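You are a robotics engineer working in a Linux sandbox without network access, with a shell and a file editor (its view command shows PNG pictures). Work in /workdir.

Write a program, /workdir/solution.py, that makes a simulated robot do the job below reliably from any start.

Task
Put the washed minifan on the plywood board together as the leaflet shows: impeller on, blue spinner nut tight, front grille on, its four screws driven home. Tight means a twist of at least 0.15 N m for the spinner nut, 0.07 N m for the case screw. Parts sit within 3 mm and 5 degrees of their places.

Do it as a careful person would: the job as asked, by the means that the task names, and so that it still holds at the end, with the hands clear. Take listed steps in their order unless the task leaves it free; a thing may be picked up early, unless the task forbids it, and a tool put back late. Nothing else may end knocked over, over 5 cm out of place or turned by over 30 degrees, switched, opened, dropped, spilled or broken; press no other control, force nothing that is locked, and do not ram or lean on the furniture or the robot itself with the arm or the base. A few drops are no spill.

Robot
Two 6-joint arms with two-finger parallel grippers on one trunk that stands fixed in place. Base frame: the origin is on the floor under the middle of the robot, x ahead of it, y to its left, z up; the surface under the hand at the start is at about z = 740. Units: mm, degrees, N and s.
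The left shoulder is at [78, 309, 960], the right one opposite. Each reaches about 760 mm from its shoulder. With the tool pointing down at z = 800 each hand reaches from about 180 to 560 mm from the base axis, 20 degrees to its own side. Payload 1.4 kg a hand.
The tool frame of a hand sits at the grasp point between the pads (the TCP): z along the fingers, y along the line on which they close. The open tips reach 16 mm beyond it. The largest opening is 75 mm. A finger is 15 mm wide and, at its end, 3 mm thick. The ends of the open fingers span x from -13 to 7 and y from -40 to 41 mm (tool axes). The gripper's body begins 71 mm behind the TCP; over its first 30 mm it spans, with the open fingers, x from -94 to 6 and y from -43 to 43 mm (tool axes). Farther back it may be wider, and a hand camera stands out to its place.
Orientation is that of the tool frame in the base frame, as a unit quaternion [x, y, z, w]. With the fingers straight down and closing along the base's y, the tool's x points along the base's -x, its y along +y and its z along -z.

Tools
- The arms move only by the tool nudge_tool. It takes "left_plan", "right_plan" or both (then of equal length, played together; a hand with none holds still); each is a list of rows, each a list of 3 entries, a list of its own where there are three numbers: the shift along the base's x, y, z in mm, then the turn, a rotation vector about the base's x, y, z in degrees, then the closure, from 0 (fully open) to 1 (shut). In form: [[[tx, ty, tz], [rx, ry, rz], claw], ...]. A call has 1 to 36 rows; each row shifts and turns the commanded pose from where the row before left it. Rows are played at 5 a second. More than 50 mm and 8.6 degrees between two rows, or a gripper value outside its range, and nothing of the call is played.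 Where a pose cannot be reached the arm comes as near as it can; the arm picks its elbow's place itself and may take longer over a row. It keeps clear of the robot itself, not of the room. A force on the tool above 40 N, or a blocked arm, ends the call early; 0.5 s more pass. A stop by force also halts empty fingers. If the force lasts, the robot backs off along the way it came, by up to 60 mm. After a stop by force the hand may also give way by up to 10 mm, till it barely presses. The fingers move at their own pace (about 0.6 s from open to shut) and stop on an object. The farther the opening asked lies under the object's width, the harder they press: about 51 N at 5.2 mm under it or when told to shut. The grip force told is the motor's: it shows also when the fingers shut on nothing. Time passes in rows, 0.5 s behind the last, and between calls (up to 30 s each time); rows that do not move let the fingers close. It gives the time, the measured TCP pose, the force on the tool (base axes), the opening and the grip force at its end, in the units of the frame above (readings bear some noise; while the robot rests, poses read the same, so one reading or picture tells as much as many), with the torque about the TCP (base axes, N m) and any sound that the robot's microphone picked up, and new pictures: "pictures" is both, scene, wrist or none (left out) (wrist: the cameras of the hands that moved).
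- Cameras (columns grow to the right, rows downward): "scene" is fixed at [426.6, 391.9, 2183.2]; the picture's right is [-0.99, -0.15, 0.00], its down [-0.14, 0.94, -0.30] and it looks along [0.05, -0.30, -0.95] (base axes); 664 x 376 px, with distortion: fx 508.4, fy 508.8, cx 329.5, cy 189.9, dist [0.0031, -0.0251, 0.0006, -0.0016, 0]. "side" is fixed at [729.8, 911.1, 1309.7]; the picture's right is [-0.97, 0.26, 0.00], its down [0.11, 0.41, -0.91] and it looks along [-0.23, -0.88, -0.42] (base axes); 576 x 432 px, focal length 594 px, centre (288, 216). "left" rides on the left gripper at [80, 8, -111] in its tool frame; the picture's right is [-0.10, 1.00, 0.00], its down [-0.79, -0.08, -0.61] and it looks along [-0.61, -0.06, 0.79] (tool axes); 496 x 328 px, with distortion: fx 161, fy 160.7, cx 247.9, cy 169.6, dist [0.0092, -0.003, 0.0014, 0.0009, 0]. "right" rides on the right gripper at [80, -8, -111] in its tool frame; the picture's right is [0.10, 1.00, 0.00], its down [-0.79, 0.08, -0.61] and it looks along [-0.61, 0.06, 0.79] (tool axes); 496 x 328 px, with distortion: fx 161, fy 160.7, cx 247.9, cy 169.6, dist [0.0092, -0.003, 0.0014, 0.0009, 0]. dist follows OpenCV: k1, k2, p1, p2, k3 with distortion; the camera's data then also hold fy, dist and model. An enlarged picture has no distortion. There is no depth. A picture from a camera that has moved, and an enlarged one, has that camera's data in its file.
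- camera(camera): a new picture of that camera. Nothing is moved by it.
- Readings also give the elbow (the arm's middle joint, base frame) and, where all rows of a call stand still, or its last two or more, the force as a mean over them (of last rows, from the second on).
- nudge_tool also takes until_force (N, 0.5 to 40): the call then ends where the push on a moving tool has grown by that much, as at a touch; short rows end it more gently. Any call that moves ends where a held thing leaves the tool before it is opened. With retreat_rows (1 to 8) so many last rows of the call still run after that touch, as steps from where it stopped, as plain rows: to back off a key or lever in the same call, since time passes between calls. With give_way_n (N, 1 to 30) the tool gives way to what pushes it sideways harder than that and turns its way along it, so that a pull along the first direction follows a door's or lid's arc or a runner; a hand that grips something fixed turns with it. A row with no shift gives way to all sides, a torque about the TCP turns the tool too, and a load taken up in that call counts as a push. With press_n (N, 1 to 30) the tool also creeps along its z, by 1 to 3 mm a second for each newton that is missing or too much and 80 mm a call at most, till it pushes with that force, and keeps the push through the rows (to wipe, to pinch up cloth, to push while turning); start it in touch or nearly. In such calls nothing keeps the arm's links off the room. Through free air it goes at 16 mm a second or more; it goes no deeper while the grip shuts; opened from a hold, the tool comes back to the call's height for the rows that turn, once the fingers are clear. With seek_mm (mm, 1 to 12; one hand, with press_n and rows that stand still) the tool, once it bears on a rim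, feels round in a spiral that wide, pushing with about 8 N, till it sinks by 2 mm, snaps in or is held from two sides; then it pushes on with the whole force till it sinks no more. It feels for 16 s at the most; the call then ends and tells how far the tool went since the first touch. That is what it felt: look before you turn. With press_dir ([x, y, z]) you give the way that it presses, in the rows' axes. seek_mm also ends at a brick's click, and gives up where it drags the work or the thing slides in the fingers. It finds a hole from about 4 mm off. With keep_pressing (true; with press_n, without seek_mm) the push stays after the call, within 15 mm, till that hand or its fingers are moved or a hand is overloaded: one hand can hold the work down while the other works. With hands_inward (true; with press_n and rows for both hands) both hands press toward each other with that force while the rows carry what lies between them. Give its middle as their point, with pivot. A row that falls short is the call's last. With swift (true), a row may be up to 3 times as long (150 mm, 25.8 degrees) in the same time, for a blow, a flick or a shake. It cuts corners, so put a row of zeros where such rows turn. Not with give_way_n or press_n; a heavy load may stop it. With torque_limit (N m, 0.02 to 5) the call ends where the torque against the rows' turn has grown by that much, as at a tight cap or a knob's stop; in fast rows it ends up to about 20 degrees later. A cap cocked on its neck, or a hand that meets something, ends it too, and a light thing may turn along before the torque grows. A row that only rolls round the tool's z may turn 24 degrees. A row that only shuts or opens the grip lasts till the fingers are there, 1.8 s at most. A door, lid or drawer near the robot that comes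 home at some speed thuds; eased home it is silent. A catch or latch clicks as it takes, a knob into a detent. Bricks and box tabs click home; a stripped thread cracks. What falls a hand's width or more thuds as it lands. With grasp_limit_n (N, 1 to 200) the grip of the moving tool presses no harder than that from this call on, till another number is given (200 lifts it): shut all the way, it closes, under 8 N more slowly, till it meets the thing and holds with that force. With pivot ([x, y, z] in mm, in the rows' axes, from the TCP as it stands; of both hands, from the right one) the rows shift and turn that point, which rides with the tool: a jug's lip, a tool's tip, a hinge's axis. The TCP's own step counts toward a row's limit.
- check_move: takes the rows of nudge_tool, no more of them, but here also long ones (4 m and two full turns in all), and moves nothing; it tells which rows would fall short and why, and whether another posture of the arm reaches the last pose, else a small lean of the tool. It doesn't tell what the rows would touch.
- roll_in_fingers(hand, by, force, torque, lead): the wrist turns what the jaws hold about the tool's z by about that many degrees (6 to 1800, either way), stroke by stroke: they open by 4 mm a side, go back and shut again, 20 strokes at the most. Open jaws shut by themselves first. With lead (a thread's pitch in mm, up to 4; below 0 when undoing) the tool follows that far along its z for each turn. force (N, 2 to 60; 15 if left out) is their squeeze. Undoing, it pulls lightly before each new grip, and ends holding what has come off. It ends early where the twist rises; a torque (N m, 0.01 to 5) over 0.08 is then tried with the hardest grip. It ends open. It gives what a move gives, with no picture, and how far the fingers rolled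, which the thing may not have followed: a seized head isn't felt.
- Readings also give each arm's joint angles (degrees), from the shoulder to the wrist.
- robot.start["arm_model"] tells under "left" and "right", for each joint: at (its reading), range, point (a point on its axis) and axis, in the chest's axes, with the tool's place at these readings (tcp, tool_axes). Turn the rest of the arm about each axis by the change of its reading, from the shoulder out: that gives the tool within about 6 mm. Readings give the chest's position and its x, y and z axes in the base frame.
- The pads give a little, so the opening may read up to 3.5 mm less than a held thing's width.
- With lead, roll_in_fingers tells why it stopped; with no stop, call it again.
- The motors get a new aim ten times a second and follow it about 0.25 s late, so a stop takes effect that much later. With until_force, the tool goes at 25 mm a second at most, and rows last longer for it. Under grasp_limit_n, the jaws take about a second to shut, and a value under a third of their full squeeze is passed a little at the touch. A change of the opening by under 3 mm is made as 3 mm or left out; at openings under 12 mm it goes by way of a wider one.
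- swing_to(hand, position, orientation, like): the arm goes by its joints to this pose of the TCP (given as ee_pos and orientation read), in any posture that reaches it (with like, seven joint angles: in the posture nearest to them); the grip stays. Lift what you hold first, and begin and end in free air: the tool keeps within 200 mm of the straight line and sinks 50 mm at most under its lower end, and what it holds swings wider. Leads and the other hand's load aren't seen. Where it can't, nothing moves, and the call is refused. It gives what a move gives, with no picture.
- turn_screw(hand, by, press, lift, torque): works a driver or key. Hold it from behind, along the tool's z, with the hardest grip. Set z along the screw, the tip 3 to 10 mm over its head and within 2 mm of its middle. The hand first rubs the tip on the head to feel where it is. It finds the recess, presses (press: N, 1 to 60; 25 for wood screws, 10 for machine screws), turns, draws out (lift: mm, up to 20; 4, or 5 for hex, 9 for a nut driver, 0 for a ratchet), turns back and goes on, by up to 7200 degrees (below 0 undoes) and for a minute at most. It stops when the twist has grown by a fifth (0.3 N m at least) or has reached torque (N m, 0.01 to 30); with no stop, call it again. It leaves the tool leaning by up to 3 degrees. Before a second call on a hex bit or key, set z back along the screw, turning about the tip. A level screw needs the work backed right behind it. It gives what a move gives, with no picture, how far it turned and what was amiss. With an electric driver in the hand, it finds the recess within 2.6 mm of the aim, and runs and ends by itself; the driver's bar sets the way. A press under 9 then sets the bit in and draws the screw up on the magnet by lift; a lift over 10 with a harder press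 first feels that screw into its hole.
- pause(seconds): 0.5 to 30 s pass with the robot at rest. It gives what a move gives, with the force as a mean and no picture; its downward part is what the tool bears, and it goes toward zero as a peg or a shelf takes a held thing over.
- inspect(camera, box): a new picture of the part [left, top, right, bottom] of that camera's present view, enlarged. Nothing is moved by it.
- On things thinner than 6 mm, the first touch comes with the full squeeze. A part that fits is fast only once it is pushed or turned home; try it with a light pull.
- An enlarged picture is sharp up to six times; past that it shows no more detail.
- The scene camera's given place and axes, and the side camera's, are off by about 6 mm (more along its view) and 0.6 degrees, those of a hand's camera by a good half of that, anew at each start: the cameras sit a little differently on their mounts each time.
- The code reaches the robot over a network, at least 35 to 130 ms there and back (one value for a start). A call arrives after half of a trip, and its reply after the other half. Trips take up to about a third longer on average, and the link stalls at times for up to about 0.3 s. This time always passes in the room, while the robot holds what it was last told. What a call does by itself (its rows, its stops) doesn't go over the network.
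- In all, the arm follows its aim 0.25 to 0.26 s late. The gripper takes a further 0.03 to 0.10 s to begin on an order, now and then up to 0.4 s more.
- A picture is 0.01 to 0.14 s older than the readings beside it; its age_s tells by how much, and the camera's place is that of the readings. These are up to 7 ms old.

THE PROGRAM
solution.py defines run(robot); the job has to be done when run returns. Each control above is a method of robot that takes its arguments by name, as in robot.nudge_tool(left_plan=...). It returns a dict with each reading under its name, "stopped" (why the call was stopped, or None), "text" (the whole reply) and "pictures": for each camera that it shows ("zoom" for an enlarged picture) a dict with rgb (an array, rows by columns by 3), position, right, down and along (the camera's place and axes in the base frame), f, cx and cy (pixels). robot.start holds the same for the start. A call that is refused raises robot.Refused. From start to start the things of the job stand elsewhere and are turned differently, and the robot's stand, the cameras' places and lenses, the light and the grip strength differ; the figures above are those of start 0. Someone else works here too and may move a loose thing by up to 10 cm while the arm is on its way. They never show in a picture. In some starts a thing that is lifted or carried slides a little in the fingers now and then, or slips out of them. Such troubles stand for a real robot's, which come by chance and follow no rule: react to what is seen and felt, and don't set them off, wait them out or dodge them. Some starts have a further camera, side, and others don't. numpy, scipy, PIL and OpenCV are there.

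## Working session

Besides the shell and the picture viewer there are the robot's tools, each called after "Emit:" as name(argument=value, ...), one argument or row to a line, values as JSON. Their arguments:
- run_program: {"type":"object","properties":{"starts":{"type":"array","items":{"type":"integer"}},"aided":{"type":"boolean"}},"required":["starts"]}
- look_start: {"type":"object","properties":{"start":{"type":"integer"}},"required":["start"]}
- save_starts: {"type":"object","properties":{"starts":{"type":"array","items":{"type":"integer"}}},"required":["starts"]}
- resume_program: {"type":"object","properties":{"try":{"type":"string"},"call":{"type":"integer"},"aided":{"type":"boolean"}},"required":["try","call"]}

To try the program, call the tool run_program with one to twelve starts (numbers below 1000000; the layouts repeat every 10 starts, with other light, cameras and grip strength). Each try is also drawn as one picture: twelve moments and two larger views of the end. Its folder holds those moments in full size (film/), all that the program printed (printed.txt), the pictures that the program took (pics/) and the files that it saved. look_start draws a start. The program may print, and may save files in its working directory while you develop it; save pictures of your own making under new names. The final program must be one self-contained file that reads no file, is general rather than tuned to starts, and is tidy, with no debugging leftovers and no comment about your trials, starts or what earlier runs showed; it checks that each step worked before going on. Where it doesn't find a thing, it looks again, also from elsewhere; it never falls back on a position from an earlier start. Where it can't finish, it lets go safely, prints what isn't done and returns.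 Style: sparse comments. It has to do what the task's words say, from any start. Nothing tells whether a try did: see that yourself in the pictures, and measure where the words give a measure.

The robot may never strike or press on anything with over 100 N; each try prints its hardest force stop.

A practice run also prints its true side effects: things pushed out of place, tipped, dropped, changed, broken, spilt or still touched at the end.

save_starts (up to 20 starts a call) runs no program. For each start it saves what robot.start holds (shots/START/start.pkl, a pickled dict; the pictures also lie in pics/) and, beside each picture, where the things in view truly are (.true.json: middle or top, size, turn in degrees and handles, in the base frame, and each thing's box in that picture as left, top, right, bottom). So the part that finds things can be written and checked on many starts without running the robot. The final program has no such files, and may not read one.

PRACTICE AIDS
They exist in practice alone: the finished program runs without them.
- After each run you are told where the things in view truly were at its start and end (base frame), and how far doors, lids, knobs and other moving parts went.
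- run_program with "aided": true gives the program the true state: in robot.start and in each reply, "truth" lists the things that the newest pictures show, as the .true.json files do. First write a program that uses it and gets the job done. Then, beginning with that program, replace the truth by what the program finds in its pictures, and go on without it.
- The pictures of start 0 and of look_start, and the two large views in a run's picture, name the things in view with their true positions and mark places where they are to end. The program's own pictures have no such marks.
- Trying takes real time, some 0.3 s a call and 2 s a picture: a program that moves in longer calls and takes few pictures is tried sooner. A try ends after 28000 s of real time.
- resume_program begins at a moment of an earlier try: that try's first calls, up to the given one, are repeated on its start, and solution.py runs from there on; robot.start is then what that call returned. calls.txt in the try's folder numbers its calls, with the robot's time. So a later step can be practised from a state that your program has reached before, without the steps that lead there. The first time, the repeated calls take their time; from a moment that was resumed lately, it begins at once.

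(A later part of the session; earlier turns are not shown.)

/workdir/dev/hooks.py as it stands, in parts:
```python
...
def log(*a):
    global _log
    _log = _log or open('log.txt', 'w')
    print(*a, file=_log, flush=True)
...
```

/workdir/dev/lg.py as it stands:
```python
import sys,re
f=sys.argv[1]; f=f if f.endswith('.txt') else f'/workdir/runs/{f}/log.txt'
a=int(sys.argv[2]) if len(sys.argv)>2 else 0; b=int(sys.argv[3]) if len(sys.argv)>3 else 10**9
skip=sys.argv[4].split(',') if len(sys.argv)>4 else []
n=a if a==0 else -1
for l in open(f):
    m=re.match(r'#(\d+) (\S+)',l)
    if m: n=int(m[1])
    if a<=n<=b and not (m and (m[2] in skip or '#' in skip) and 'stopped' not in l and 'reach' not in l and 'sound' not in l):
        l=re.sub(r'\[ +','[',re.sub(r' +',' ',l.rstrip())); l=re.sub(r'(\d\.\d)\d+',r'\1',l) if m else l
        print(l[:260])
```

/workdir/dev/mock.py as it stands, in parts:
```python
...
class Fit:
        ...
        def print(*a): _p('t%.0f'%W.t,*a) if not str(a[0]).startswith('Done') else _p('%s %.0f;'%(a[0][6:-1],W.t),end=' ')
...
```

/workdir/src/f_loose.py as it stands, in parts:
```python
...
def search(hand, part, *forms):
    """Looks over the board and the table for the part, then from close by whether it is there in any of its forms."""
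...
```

```bash
cd /workdir; python3 dev/lg.py 034_start5 14 66 settle | cut -c1-190 | grep -v "^ f.*cage"
```

```text
#16 travel t33.2 r at [196.5 -109.3 63.4] err [0.9 -0.1 1.8] [0.0 -0.6 -0.2] F [0.1 0.6 -0.2] M [0.0, 0.0, 0.0] gap 74.9 0.1
 f019_holders score 0.73 n 113 off [0.67 -2.2 -0.68 -0.09 -0.2 0.02] 1.1s
#20 travel t35.9 r at [173.2 -128.3 -26.9] err [-0.2 0.0 -0.5] [0.0 0.2 -0.0] F [-1.8 -1.5 0.3] M [0.0, -0.0, -0.0] gap 37.9 0.1
 f020_holders score 0.68 n 115 off [0.82 -2.85 0.03 -0.16 -0.2 0. ] 0.8s
#22 grip_peg t38.2 r at [172.6 -125.7 -56.1] err [2.4 -2.0 9.2] [-1.1 -0.9 -0.6 ] F [-9. -3.1 17.2] M [0.3, -1.9, -0.1] gap 37.9 0.0
#23 grip_peg t39.3 r at [169.5 -127.7 -56.7] err [3.5 1.5 8.8] [-0.7 -1.1 -3.1 ] F [-14.1 -6.1 16.8] M [1.6, -3.7, -0.4] gap 16.8 54.0
#24 slide_board t40.7 r at [159.2 -129.4 -65.9] err [0. 0. 0.] [-0. -0. -0.] F [0.5 0.1 -0.3] M [-0.0, -0.0, 0.0] gap 0.0 41.9 stopped in row 3 (right hand): the held thing left the tool; th
#25 release t41.5 r at [160.5 -129.7 -66.1] err [-1.1 -0.6 0.7] [-0.2 0.4 0.0] F [0.7 0.2 1. ] M [-0.0, 0.0, 0.0] gap 0.0 42.0
#26 release t42.5 r at [163.5 -137.5 -66.6] err [-8.7 3.4 0.2] [0.7 1.7 1.3] F [-3.7 3.8 3.4] M [-0.1, -0.6, 0.3] gap 37.4 0.0
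#27 release t44.5 r at [167.5 -138.7 -22.9] err [-3.8 -1.7 -1.7] [-0.4 1.1 0.2] F [0.1 -0.4 -0.3] M [-0.0, -0.0, 0.0] gap 37.9 0.0
#29 travel t47.5 r at [64.9 -28.3 136.3] err [-0.8 0.0 2.4] [-0.0 -0.2 0.0] F [-3.1 -1.1 -1.3] M [0.0, 0.0, 0.0] gap 74.9 0.0
>> slide_board t48 [102.79 -41.11 0. ] [606.54 -53. 840.95] -138.46313066788304 [('motor cag', [([613.0, -62.0, 797.0], -139.0, 0)])]
#32 travel t51.4 r at [196.8 -109.1 61.7] err [0.9 -0.5 -0.0] [-0.0 -0.1 -0.4] F [0.1 -0.5 0.3] M [-0.0, -0.0, 0.0] gap 74.9 0.1
 f022_holders score 0.74 n 113 off [2.07 -2.11 -0.37 0.03 -0.28 -0.07] 0.2s
#35 travel t54.0 r at [178.3 -128.0 -25.3 ] err [0.5 -0.3 -0.2] [0.0 -0.0 -0.2] F [-1.2 -1. 0.6] M [-0.0, 0.0, -0.0] gap 37.9 0.1
 f023_holders score 0.82 n 111 off [1.45 -2.69 -0.17 -0.03 -0.38 -0.16] 0.2s
#37 grip_peg t56.3 r at [177.2 -129.4 -64.2] err [0.4 0.4 0.2] [0.0 -0.1 -0.0] F [0.4 -0.3 0.9] M [0.0, 0.0, -0.0] gap 37.9 0.0
#38 grip_peg t57.2 r at [176.9 -129.1 -64.8] err [0.8 0.3 -0.4] [0.0 0.2 -0.1] F [-1.1 -0.4 -0.2] M [0.1, 0.0, -0.0] gap 17.8 54.2
#39 slide_board t59.0 r at [175.9 -134.4 -65.0] err [14.8 -13.6 -0.5] [-3.2 -3.2 -1. ] F [6.8 -8.5 0.3] M [0.6, 0.4, -0.0] gap 17.8 53.6
#40 slide_board t60.2 r at [175.2 -138.2 -64.8] err [19.6 -15.4 -0.6] [-4.3 -4.8 -1.7 ] F [6.6 -8.4 2.9] M [0.3, 0.2, -0.1] gap 17.8 54.1
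#41 release t61.0 r at [175.8 -134.7 -65.2] err [1.9 -3.0 0.4 ] [-0.6 0.0 -0.4] F [-1.6 -4.2 3.5] M [0.4, 0.1, -0.0] gap 17.8 53.5
#42 release t61.9 r at [175.9 -136.5 -65.5] err [0.6 -1.7 0.2 ] [-0.4 -0. -0.2] F [1.1 -0.5 1. ] M [-0.0, -0.0, 0.0] gap 37.9 0.1
#43 release t64.0 r at [175.9 -136.1 -22.6] err [0.3 -0.3 -2.1] [0.0 0.1 0.1] F [1.8 0.7 0. ] M [0.0, 0.0, 0.0] gap 37.9 0.1
#45 travel t67.0 r at [64.3 -28.0 135.7] err [-0.3 0.6 1.8] [-0.1 -0.2 0.0] F [-1.9 -1.1 -1.4] M [0.0, -0.0, -0.0] gap 74.9 0.1
>> slide_board t67 [0. -13. 0.] [604.47 -52.39 840.99] -138.99755316629017 [('motor cag', [([612.0, -61.0, 797.0], -140.0, 0)])]
>> draw_board t2 call 46
#47 travel t73.0 r at [475.6 114.1 168.7] err [0.7 -0.9 -1.4] [0.1 0.1 -0.1] F [2.3 -0.8 0.7] M [0.0, 0.0, 0.0] gap 74.9 0.0
#48 travel t77.2 l at [99.2 -306.5 119.1] err [0.3 -0.9 -0.2] [-0.1 -0.0 -0.1 ] F [-2.5 0.8 -0.9] M [0.0, -0.0, 0.0] gap 74.9 0.1
 f025_open_fingers score 0.86 n 112 off [-0.89 -1.13 -0.4 0.07 -0.2 0.05] 0.1s
#51 travel t80.8 l at [-12.2 -92.4 117.4] err [-1.9 1.4 0.9] [0.2 0.3 0.0] F [-3.1 0.8 -1.3] M [0.0, 0.0, 0.0] gap 74.9 0.0
#54 travel t85.5 l at [78.6 -60.2 108.0] err [1.7 -0.9 -0.2] [0.2 -0.3 -0.4] F [-1.5 1.6 0.1] M [0.0, 0.0, -0.0] gap 74.9 0.0
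#57 travel t88.7 l at [65.9 -185.7 159.0] err [-0.2 0.2 -2.3] [-0.0 0.0 0.4] F [0.9 -0.9 0.2] M [-0.0, 0.0, 0.0] gap 74.9 0.0
>> calibrate t89 left [0.14 0.48 0.21 -3.14 -0.08 -0.36 0.43 -0.15 1.77] [609.4 -55.82 840.96] [('motor cag', [([612.0, -61.0, 797.0], -140.0, 0)])]
#60 travel t92.1 l at [-103.6 -155.6 107.5] err [-0.1 1.4 1.5] [0.0 0.1 -0.0] F [-2.6 1.1 -0.4] M [0.0, 0.0, -0.0] gap 74.9 0.0
#63 travel t94.0 l at [-146.2 -95.7 61.2] err [-0.1 -0.8 -0.8] [-0.0 0.0 0.0] F [2. -0.7 1. ] M [0.0, 0.0, 0.0] gap 74.9 0.1
 f030_grille score 0.73 n 324 off [9.77 -1.27 2.32 0.03 0. -16.41] 0.3s
 f031_grille score 0.72 n 321 off [7.74 -5.87 2.45 0.03 0.05 -3.92] 0.5s
 f032_grille score 0.73 n 326 off [3.91 -9.27 2.21 0.05 -0.09 3.76] 0.3s
>> search t94 grille [774.29 84.85 775.66] on board [-216.84 -0.48 -64.98] -9.042347381715626 [('front gri', [([771.0, 86.0, 773.0], -140.0, 0)])]
>> put_grille FAILED the grille lies out of reach
#65 travel t99.9 l at [-107.4 -572.1 170.3] err [1.5 -0.0 0.8 ] [0.3 -0.1 -0.2] F [-1.3 -0.1 -0.2] M [0.0, 0.0, 0.0] gap 74.9 0.1
>> return_driver t100 call 65
>> return_board t100 call 65
#66 travel t101.3 r at [476.1 112.7 169.8] err [-0.5 -0.2 -0.3] [0.3 0.2 -0.1] F [1.1 0.5 -1.2] M [0.0, -0.0, 0.0] gap 74.9 0.2
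```

```bash
cd /workdir; python3 dev/lg.py 034_start2 685 710 settle | cut -c1-190 | sed -n '/return_driver/,$p'; echo ==3;  python3 dev/lg.py 034_start3 380 480 settle,travel,release | cut -c1-190 | sed -n '/return_driver/,$p' | grep -v "^ f"
```

```text
==3
>> return_driver t475 call 401
#408 grip_peg t483.9 r at [174.9 -126.3 -67.6 ] err [1.1 0.4 -0.0] [0.0 0.2 -0.0] F [-0.1 0.1 0.8] M [0.0, 0.0, -0.0] gap 38.1 0.1
#409 grip_peg t484.9 r at [175.5 -126.8 -68.1] err [0.6 -0.2 -0.5] [-0.2 0.0 -0.1] F [-1. -0.7 -0.9] M [-0.1, -0.0, 0.0] gap 17.4 59.6
#411 slide_board t493.5 r at [39.5 -69.3 -67.2] err [-45.7 -47.2 -4.0] [-10.4 10.9 -0.3] F [-11.7 -19.9 9.1] M [1.6, -0.4, -0.0] gap 17.8 60.3
#412 slide_board t496.3 r at [37.3 -67.9 -66.6] err [0. 0. 0.] [0. 0. -0.] F [0. -2.3 0.4] M [0.2, 0.2, 0.0] gap 17.8 60.0 stopped in row 10 (right hand): the arm was blocked; the commanded 
>> slide_board t503 [-168.43 90.34 -0. ] [566.53 84.04 840.94] -94.24079116434591 [('motor cag', [([576.0, 82.0, 797.0], -94.0, 0)])]
#425 grip_peg t511.3 r at [178.8 -124.7 -65.6] err [0.7 -1.4 1.9] [0.1 0.1 0.1] F [0. -0.2 0.1] M [-0.0, 0.0, 0.0] gap 37.8 0.0 stops so far: 1
#427 grip_peg t513.1 r at [177. -126.2 -69.3] err [-0.6 0.5 -1.6] [0.2 -0.1 0.1] F [1.9 -1.1 0.9] M [0.3, 0.2, 0.0] gap 17.4 60.4 stops so far: 1
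#428 slide_board t516.3 r at [172.5 -123.3 -69.7] err [-47.2 -39.4 -6.5] [-8.3 11.5 -1.9] F [-13.4 -17.8 8.1] M [1.7, -0.2, -0.4] gap 17.4 59.4 stops so far: 1
#429 slide_board t518.7 r at [163.6 -114.3 -69.0] err [-70.3 -57.1 -21.3] [-13.2 16.8 -1.3] F [-11.9 -15.9 9.4] M [0.3, 0.4, -0.1] gap 17.6 60.0 stops so far: 1
#430 slide_board t520.0 r at [167.2 -118.5 -68.8] err [0. 0. 0.] [0. 0. 0.] F [1.4 -1.8 0.2] M [0.3, 0.4, 0.0] gap 17.6 60.3 stopped in row 4 (right hand): the arm was blocked; the commanded
>> slide_board t527 [-32.8 32.21 -0. ] [573.84 92.68 840.91] -93.80723270889294 [('motor cag', [([583.0, 91.0, 797.0], -94.0, 0)])]
#443 grip_peg t535.0 r at [176.8 -125.4 -67.7] err [1.9 -0.6 0.0] [-0.1 0.2 -0.1 ] F [-0.1 0.2 1. ] M [-0.0, 0.0, -0.0] gap 37.4 0.0 stops so far: 2
#445 grip_peg t536.8 r at [177.1 -128.0 -68.6] err [-0.6 -0.7 -0.8] [0.0 -0.0 -0.0] F [-1.4 -1. 0.1] M [0.2, 0.1, 0.0] gap 17.4 59.5 stops so far: 2
#446 slide_board t539.6 r at [173.4 -125.8 -68.8] err [-39.6 -32.5 -6.0] [-6.8 9.0 -1.4] F [-9.9 -13.3 3.9] M [0.6, 0.1, -0.3] gap 17.6 60.6 stops so far: 2
#447 slide_board t541.6 r at [172.7 -124.0 -68.3] err [-64.0 -52.6 -17.3 ] [-11.6 15.0 -1.4] F [-14.1 -15.5 5.2] M [0.4, 0.2, -0.2] gap 17.6 60.0 stops so far: 2
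#448 slide_board t543.6 r at [127.0 -76.3 -62.7] err [-37.3 -29.1 -25.6] [-6.9 8.6 -0.4] F [-6.1 -3.5 -11.7] M [-0.2, 0.1, -0.1] gap 17.4 59.8 stops so far: 2
>> slide_board t551 [-24.42 24.47 -0. ] [621.71 140.6 840.63] -92.45560438250482 [('motor cag', [([631.0, 139.0, 797.0], -93.0, 0)])]
#461 grip_peg t558.5 r at [176.3 -124.2 -68.8] err [2.5 -0.9 -0.8] [0.3 -0.3 0.1] F [0. -0.5 0.3] M [-0.0, 0.0, -0.0] gap 38.1 0.1 stops so far: 2
#463 grip_peg t560.4 r at [175.1 -126.5 -69.5] err [0.2 0.3 -1.5] [-0.1 0.1 -0.1 ] F [2.8 0.5 1.6] M [0.2, 0.1, -0.0] gap 17.4 60.3 stops so far: 2
#464 slide_board t563.1 r at [182.3 -133.4 -69.9] err [34.8 28.2 3.6 ] [6.3 -8.1 -0.5] F [10.8 7.3 -0.2] M [-0.0, 0.0, -0.1] gap 17.4 59.7 stops so far: 2
#465 slide_board t565.0 r at [190.4 -145.9 -70.5] err [44.9 38.2 4.1] [8.7 -10.6 -0.6] F [11.3 8.3 -0.1] M [0.0, 0.0, -0.0] gap 17.4 60.1 stops so far: 2
#466 slide_board t566.4 r at [198.0 -154.4 -70.9] err [47.9 41.5 2.8] [9.7 -11.1 -0.7] F [7.3 7.9 0.1] M [0.1, -0.2, -0.1] gap 17.4 59.8 stops so far: 2
>> slide_board t574 [23.05 -24.78 -0. ] [598.83 122.86 840.8 ] -93.27116551638616 [('motor cag', [([608.0, 122.0, 797.0], -94.0, 0)])]
>> return_board FAILED the board does not go back to its place
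```

```bash
cd /workdir; python3 - <<'E'
import re,numpy as np
for run in('034',):
  for n in (0,1,2,3,4,6,7,8,9,10,13):
    s=''
    for l in open(f'runs/{run}_start{n}/log.txt'):
        m=re.match(r'#\d+ slide_board \S+ r at \[(.*?)\] err \[(.*?)\] \[(.*?)\] F \[(.*?)\]',l)
        if m:
            p,e,r,F=(np.array(x.split(),float) for x in m.groups()); s+=' %.0f:%.0f/%.0f,%.0f%s'%(np.hypot(*(p[:2]-(175,-127))),np.hypot(*e[:2]),np.hypot(*F[:2]),F[2],'!'*('stopped' in l))
        if l.startswith('>> slide_board'): print(n,re.search(r'\[.*?\]|FAILED.*',l)[0],s); s=''
E
python3 dev/lg.py 034_start2 600 710 settle | cut -c1-190 | sed -n '/>> return_driver/,$p'
```

```text
0 [102.87 -30.86   0.  ]  84:48/13,-0 96:68/12,-0 106:78/13,2
0 [ 12.12 -12.12   0.  ]  11:29/10,-0 14:41/14,-0 16:52/15,0 19:61/14,-0
0 [-98.03  42.11  -0.  ]  83:43/18,6 84:69/16,9 134:44/7,-11
0 [29.2   2.56 -0.  ]  12:43/12,-0 22:59/10,-1 29:70/12,0
1 [ 82.26 -71.98   0.  ]  90:42/14,-0 97:60/15,-0 102:73/17,2 109:80/17,5
1 [-70.27  66.24  -0.  ]  65:49/16,6 81:65/13,5 111:52/10,-5
1 [15.39 -0.87 -0.  ]  7:34/9,0 8:51/9,0 10:66/14,0 22:70/14,2
2 [  61.54 -102.57    0.  ]  102:39/12,-1 107:57/13,-0 117:65/16,-0
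2 [-65.12  92.79   0.  ]  131:0/1,-1!
2 FAILED the board could not be taken by its peg 
3 [172.71 -81.28   0.  ]  169:44/13,-1 177:65/14,0 192:70/13,5
3 [ 12.12 -12.12   0.  ]  12:29/11,-3 15:41/10,-0 18:50/12,1
3 [-168.43   90.34   -0.  ]  147:66/23,9 150:0/2,0!
3 [-32.8   32.21  -0.  ]  4:62/22,8 17:91/20,9 11:0/2,0!
3 [-24.42  24.47  -0.  ]  2:51/17,4 4:83/21,5 70:47/7,-12
3 [ 23.05 -24.78  -0.  ]  10:45/13,-0 24:59/14,-0 36:63/11,0
4 [122.4 -91.8   0. ]  132:42/12,1 140:61/16,-0 146:73/14,-1 154:78/17,4
4 [-112.46   87.6    -0.  ]  120:39/17,1 124:58/16,-2 150:51/10,-10
6 [ 112.22 -102.02    0.  ]  136:39/11,-4 144:56/10,-1 151:65/15,1
6 [-106.17   91.56   -0.  ]  125:37/15,2 127:57/20,5 130:74/13,6 176:45/2,-13
6 [ 22.78 -27.2   -0.  ]  19:42/12,-0 30:58/14,0 36:67/14,0
7 [ 82.12 -82.12   0.  ]  98:42/13,-2 105:61/13,0 111:75/14,-1 118:83/15,4
7 [-76.48  66.53  -0.  ]  47:74/18,5 122:51/10,-12
7 [ 10.62 -15.78  -0.  ]  9:36/10,0 10:56/10,1 18:68/14,0 24:74/16,0
8 [ 92.37 -71.84   0.  ]  99:42/10,0 108:59/14,-0 115:70/16,0 118:79/16,3
8 [ 12.12 -12.12   0.  ]  9:27/13,0 11:39/13,0 14:48/14,1 17:56/15,1
8 [-86.33  73.88  -0.  ]  76:54/19,7 96:69/15,6 100:84/20,5 149:46/4,-10
8 [38.48 -1.2  -0.  ]  16:47/13,2 28:66/16,-0 38:75/16,0
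9 [ 122.3  -101.92    0.  ]  148:32/7,-5 152:46/11,-2 156:56/13,0
9 [-117.89   97.4     0.  ]  105:71/20,9 142:82/20,7 137:0/2,-0!
9 [-12.25  15.97  -0.  ]  4:38/11,6 6:59/9,4 7:79/17,6 57:47/6,-9
9 [ 14.76 -31.45  -0.  ]  12:44/12,-0 21:64/14,0 30:74/11,0
10 [102.79 -41.11   0.  ]  86:49/14,-0 98:70/16,2 107:83/12,7 108:96/17,9 125:91/15,14
10 [-102.65   47.41    0.  ]  96:36/21,4 99:55/16,5 101:71/17,2 103:84/19,2 158:43/7,-13
10 [46.89  0.34 -0.  ]  29:42/12,-2 41:58/12,-1 48:67/15,1
13 [ 162.54 -101.59    0.  ]  181:33/11,-3 188:45/10,-2
13 [-156.05  102.5    -0.  ]  145:64/24,10 143:0/2,-1!
13 [-32.41  35.4   -0.  ]  5:63/21,7 29:82/16,5 86:47/8,-11
13 [ 21.43 -26.17  -0.  ]  11:44/11,-2 25:58/10,-1 34:64/16,-0
>> return_driver t879 call 668
#670 travel t881.8 r at [184.0 -105.7 62.6] err [1.5 0.4 0.2] [0.2 0.2 -0.1] F [-0.3 0.4 0. ] M [0.0, 0.0, 0.0] gap 74.5 0.1
 f294_holders score 0.79 n 110 off [1.74 0.82 -2.1 0.27 0.1 0.07] 0.1s
#673 travel t885.2 r at [177.4 -126.9 -29.0] err [0.4 -1.5 -0.5] [-0.2 0.0 -0.1] F [0. 0. 0.8] M [0.0, 0.0, -0.0] gap 38.9 0.1
 f295_holders score 0.85 n 111 off [-0.11 1.81 -1.84 0.38 0.04 0.08] 0.1s
#675 grip_peg t887.5 r at [176.0 -126.1 -68.3] err [-0.1 -1.7 -0.0] [-0.3 0.0 0.0] F [-0.7 -0.3 1.2] M [-0.0, 0.0, -0.0] gap 38.9 0.0
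#677 grip_peg t889.3 r at [174. -125.0 -68.6] err [0.5 0.4 -0.3] [0.1 -0.1 0.2] F [-1.3 -0.7 -0.1] M [0.0, -0.0, 0.0] gap 17.5 59.1
#678 slide_board t894.9 r at [102.5 -18.4 -65.4] err [0. 0. 0.] [0. 0. 0.] F [-0.5 -1.4 -1.1] M [-0.0, 0.0, 0.0] gap 0.0 45.3 stopped in row 24 (right hand): the held thing left the tool; th
#679 release t895.7 r at [103.1 -18.3 -65.8] err [0.2 -0.6 0.7] [-0.2 -0.0 -0.1] F [-0.5 -0.5 -0.6] M [-0.0, 0.0, 0.0] gap 0.0 45.4
#680 release t896.7 r at [115.6 -17.0 -64.7] err [3.6 -12.7 2. ] [-2.4 -0.6 -2.4] F [-1. -11.6 7.4] M [1.3, -0.5, -0.2] gap 37.1 0.0
#681 release t898.7 r at [115.8 -16.8 -21.4] err [0.5 -0.2 -1.7 ] [-0.3 0.0 -0.0] F [-0.7 -0.3 -0.6] M [-0.0, -0.0, -0.0] gap 38.1 0.1
#683 travel t902.1 r at [20.7 -83.6 129.4] err [-1.2 -0.1 3.3] [0.4 0.0 -0.0] F [-2.9 -2.6 -0.9] M [-0.0, -0.0, 0.0] gap 75.0 0.1
 f296_grille score 0.23 n 322 off [16.14 7.83 0.98 0.03 -0.05 -3.8 ] 0.4s
#686 travel t904.7 r at [53.1 -65.5 124.7] err [-0.0 0.2 -1.5 ] [-0.3 -0.2 -0.2] F [-3. -1.3 -0.8] M [0.0, -0.0, 0.0] gap 75.0 0.1
 f297_grille score 0.27 n 284 off [19.62 -49.61 -1.63 0.17 -0.18 10.82] 1.5s
#689 travel t909.3 r at [-16.0 -94.2 117.8] err [0.2 0.1 -0.1] [0.0 0.1 0.6] F [0. -0.9 -0.4] M [0.0, 0.0, 0.0] gap 75.0 0.0
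 f298_grille score 0.80 n 224 off [45.06 -66.79 1.66 0.09 0.03 7.09] 1.2s
>> slide_board t909 [-65.12 92.79 0. ] [493.91 30.14 840.93] -67.26473266608919 [('motor cag', [([508.0, 34.0, 797.0], -79.0, 0)])]
#692 travel t914.2 r at [183.9 -103.5 63.1] err [1.4 -0.1 0.4] [-0.1 -0.1 -0.4] F [2.1 0.8 0.4] M [-0.0, 0.0, 0.0] gap 75.0 0.0
 f299_holders score 0.08 n 113 off [-2.33 2.63 0.73 0.1 -0.03 0.2 ] 0.1s
#695 travel t916.6 r at [186.0 -111.5 62.0] err [-0.8 0.1 -0.6] [0.0 0.3 -0.0] F [2.3 0. 0.4] M [0.0, -0.0, 0.0] gap 75.0 0.1
 f300_holders score 0.03 n 111 off [-0.62 -0.85 0.1 -0.03 0.03 -0.22] 0.1s
#698 travel t919.9 r at [183.0 -97.9 63.8] err [-0.1 0.3 1.1] [-0.2 -0.0 0.5 ] F [1.4 0. 0.4] M [0.0, 0.0, 0.0] gap 75.0 0.1
 f301_holders score 0.08 n 113 off [-3.38 3.04 0.62 0.09 0.07 0.14] 0.1s
#701 travel t922.3 r at [184.8 -105.5 60.8] err [-0.1 -1.7 -1.8] [-0.1 -0.1 -0.4] F [1.1 -0.7 0.2] M [-0.0, -0.0, 0.0] gap 75.0 0.0
 f302_holders score 0.04 n 112 off [-3.24 0.29 -0.21 0.02 0.16 -0.19] 0.1s
>> slide_board FAILED the board could not be taken by its peg
>> return_board FAILED the board could not be taken by its peg
#703 travel t926.4 r at [373.3 -345.4 171.1] err [1.1 1.6 0.4] [0.0 -0.2 0.3] F [-1.9 1.8 -1.5] M [0.0, 0.0, 0.0] gap 75.0 0.2
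```

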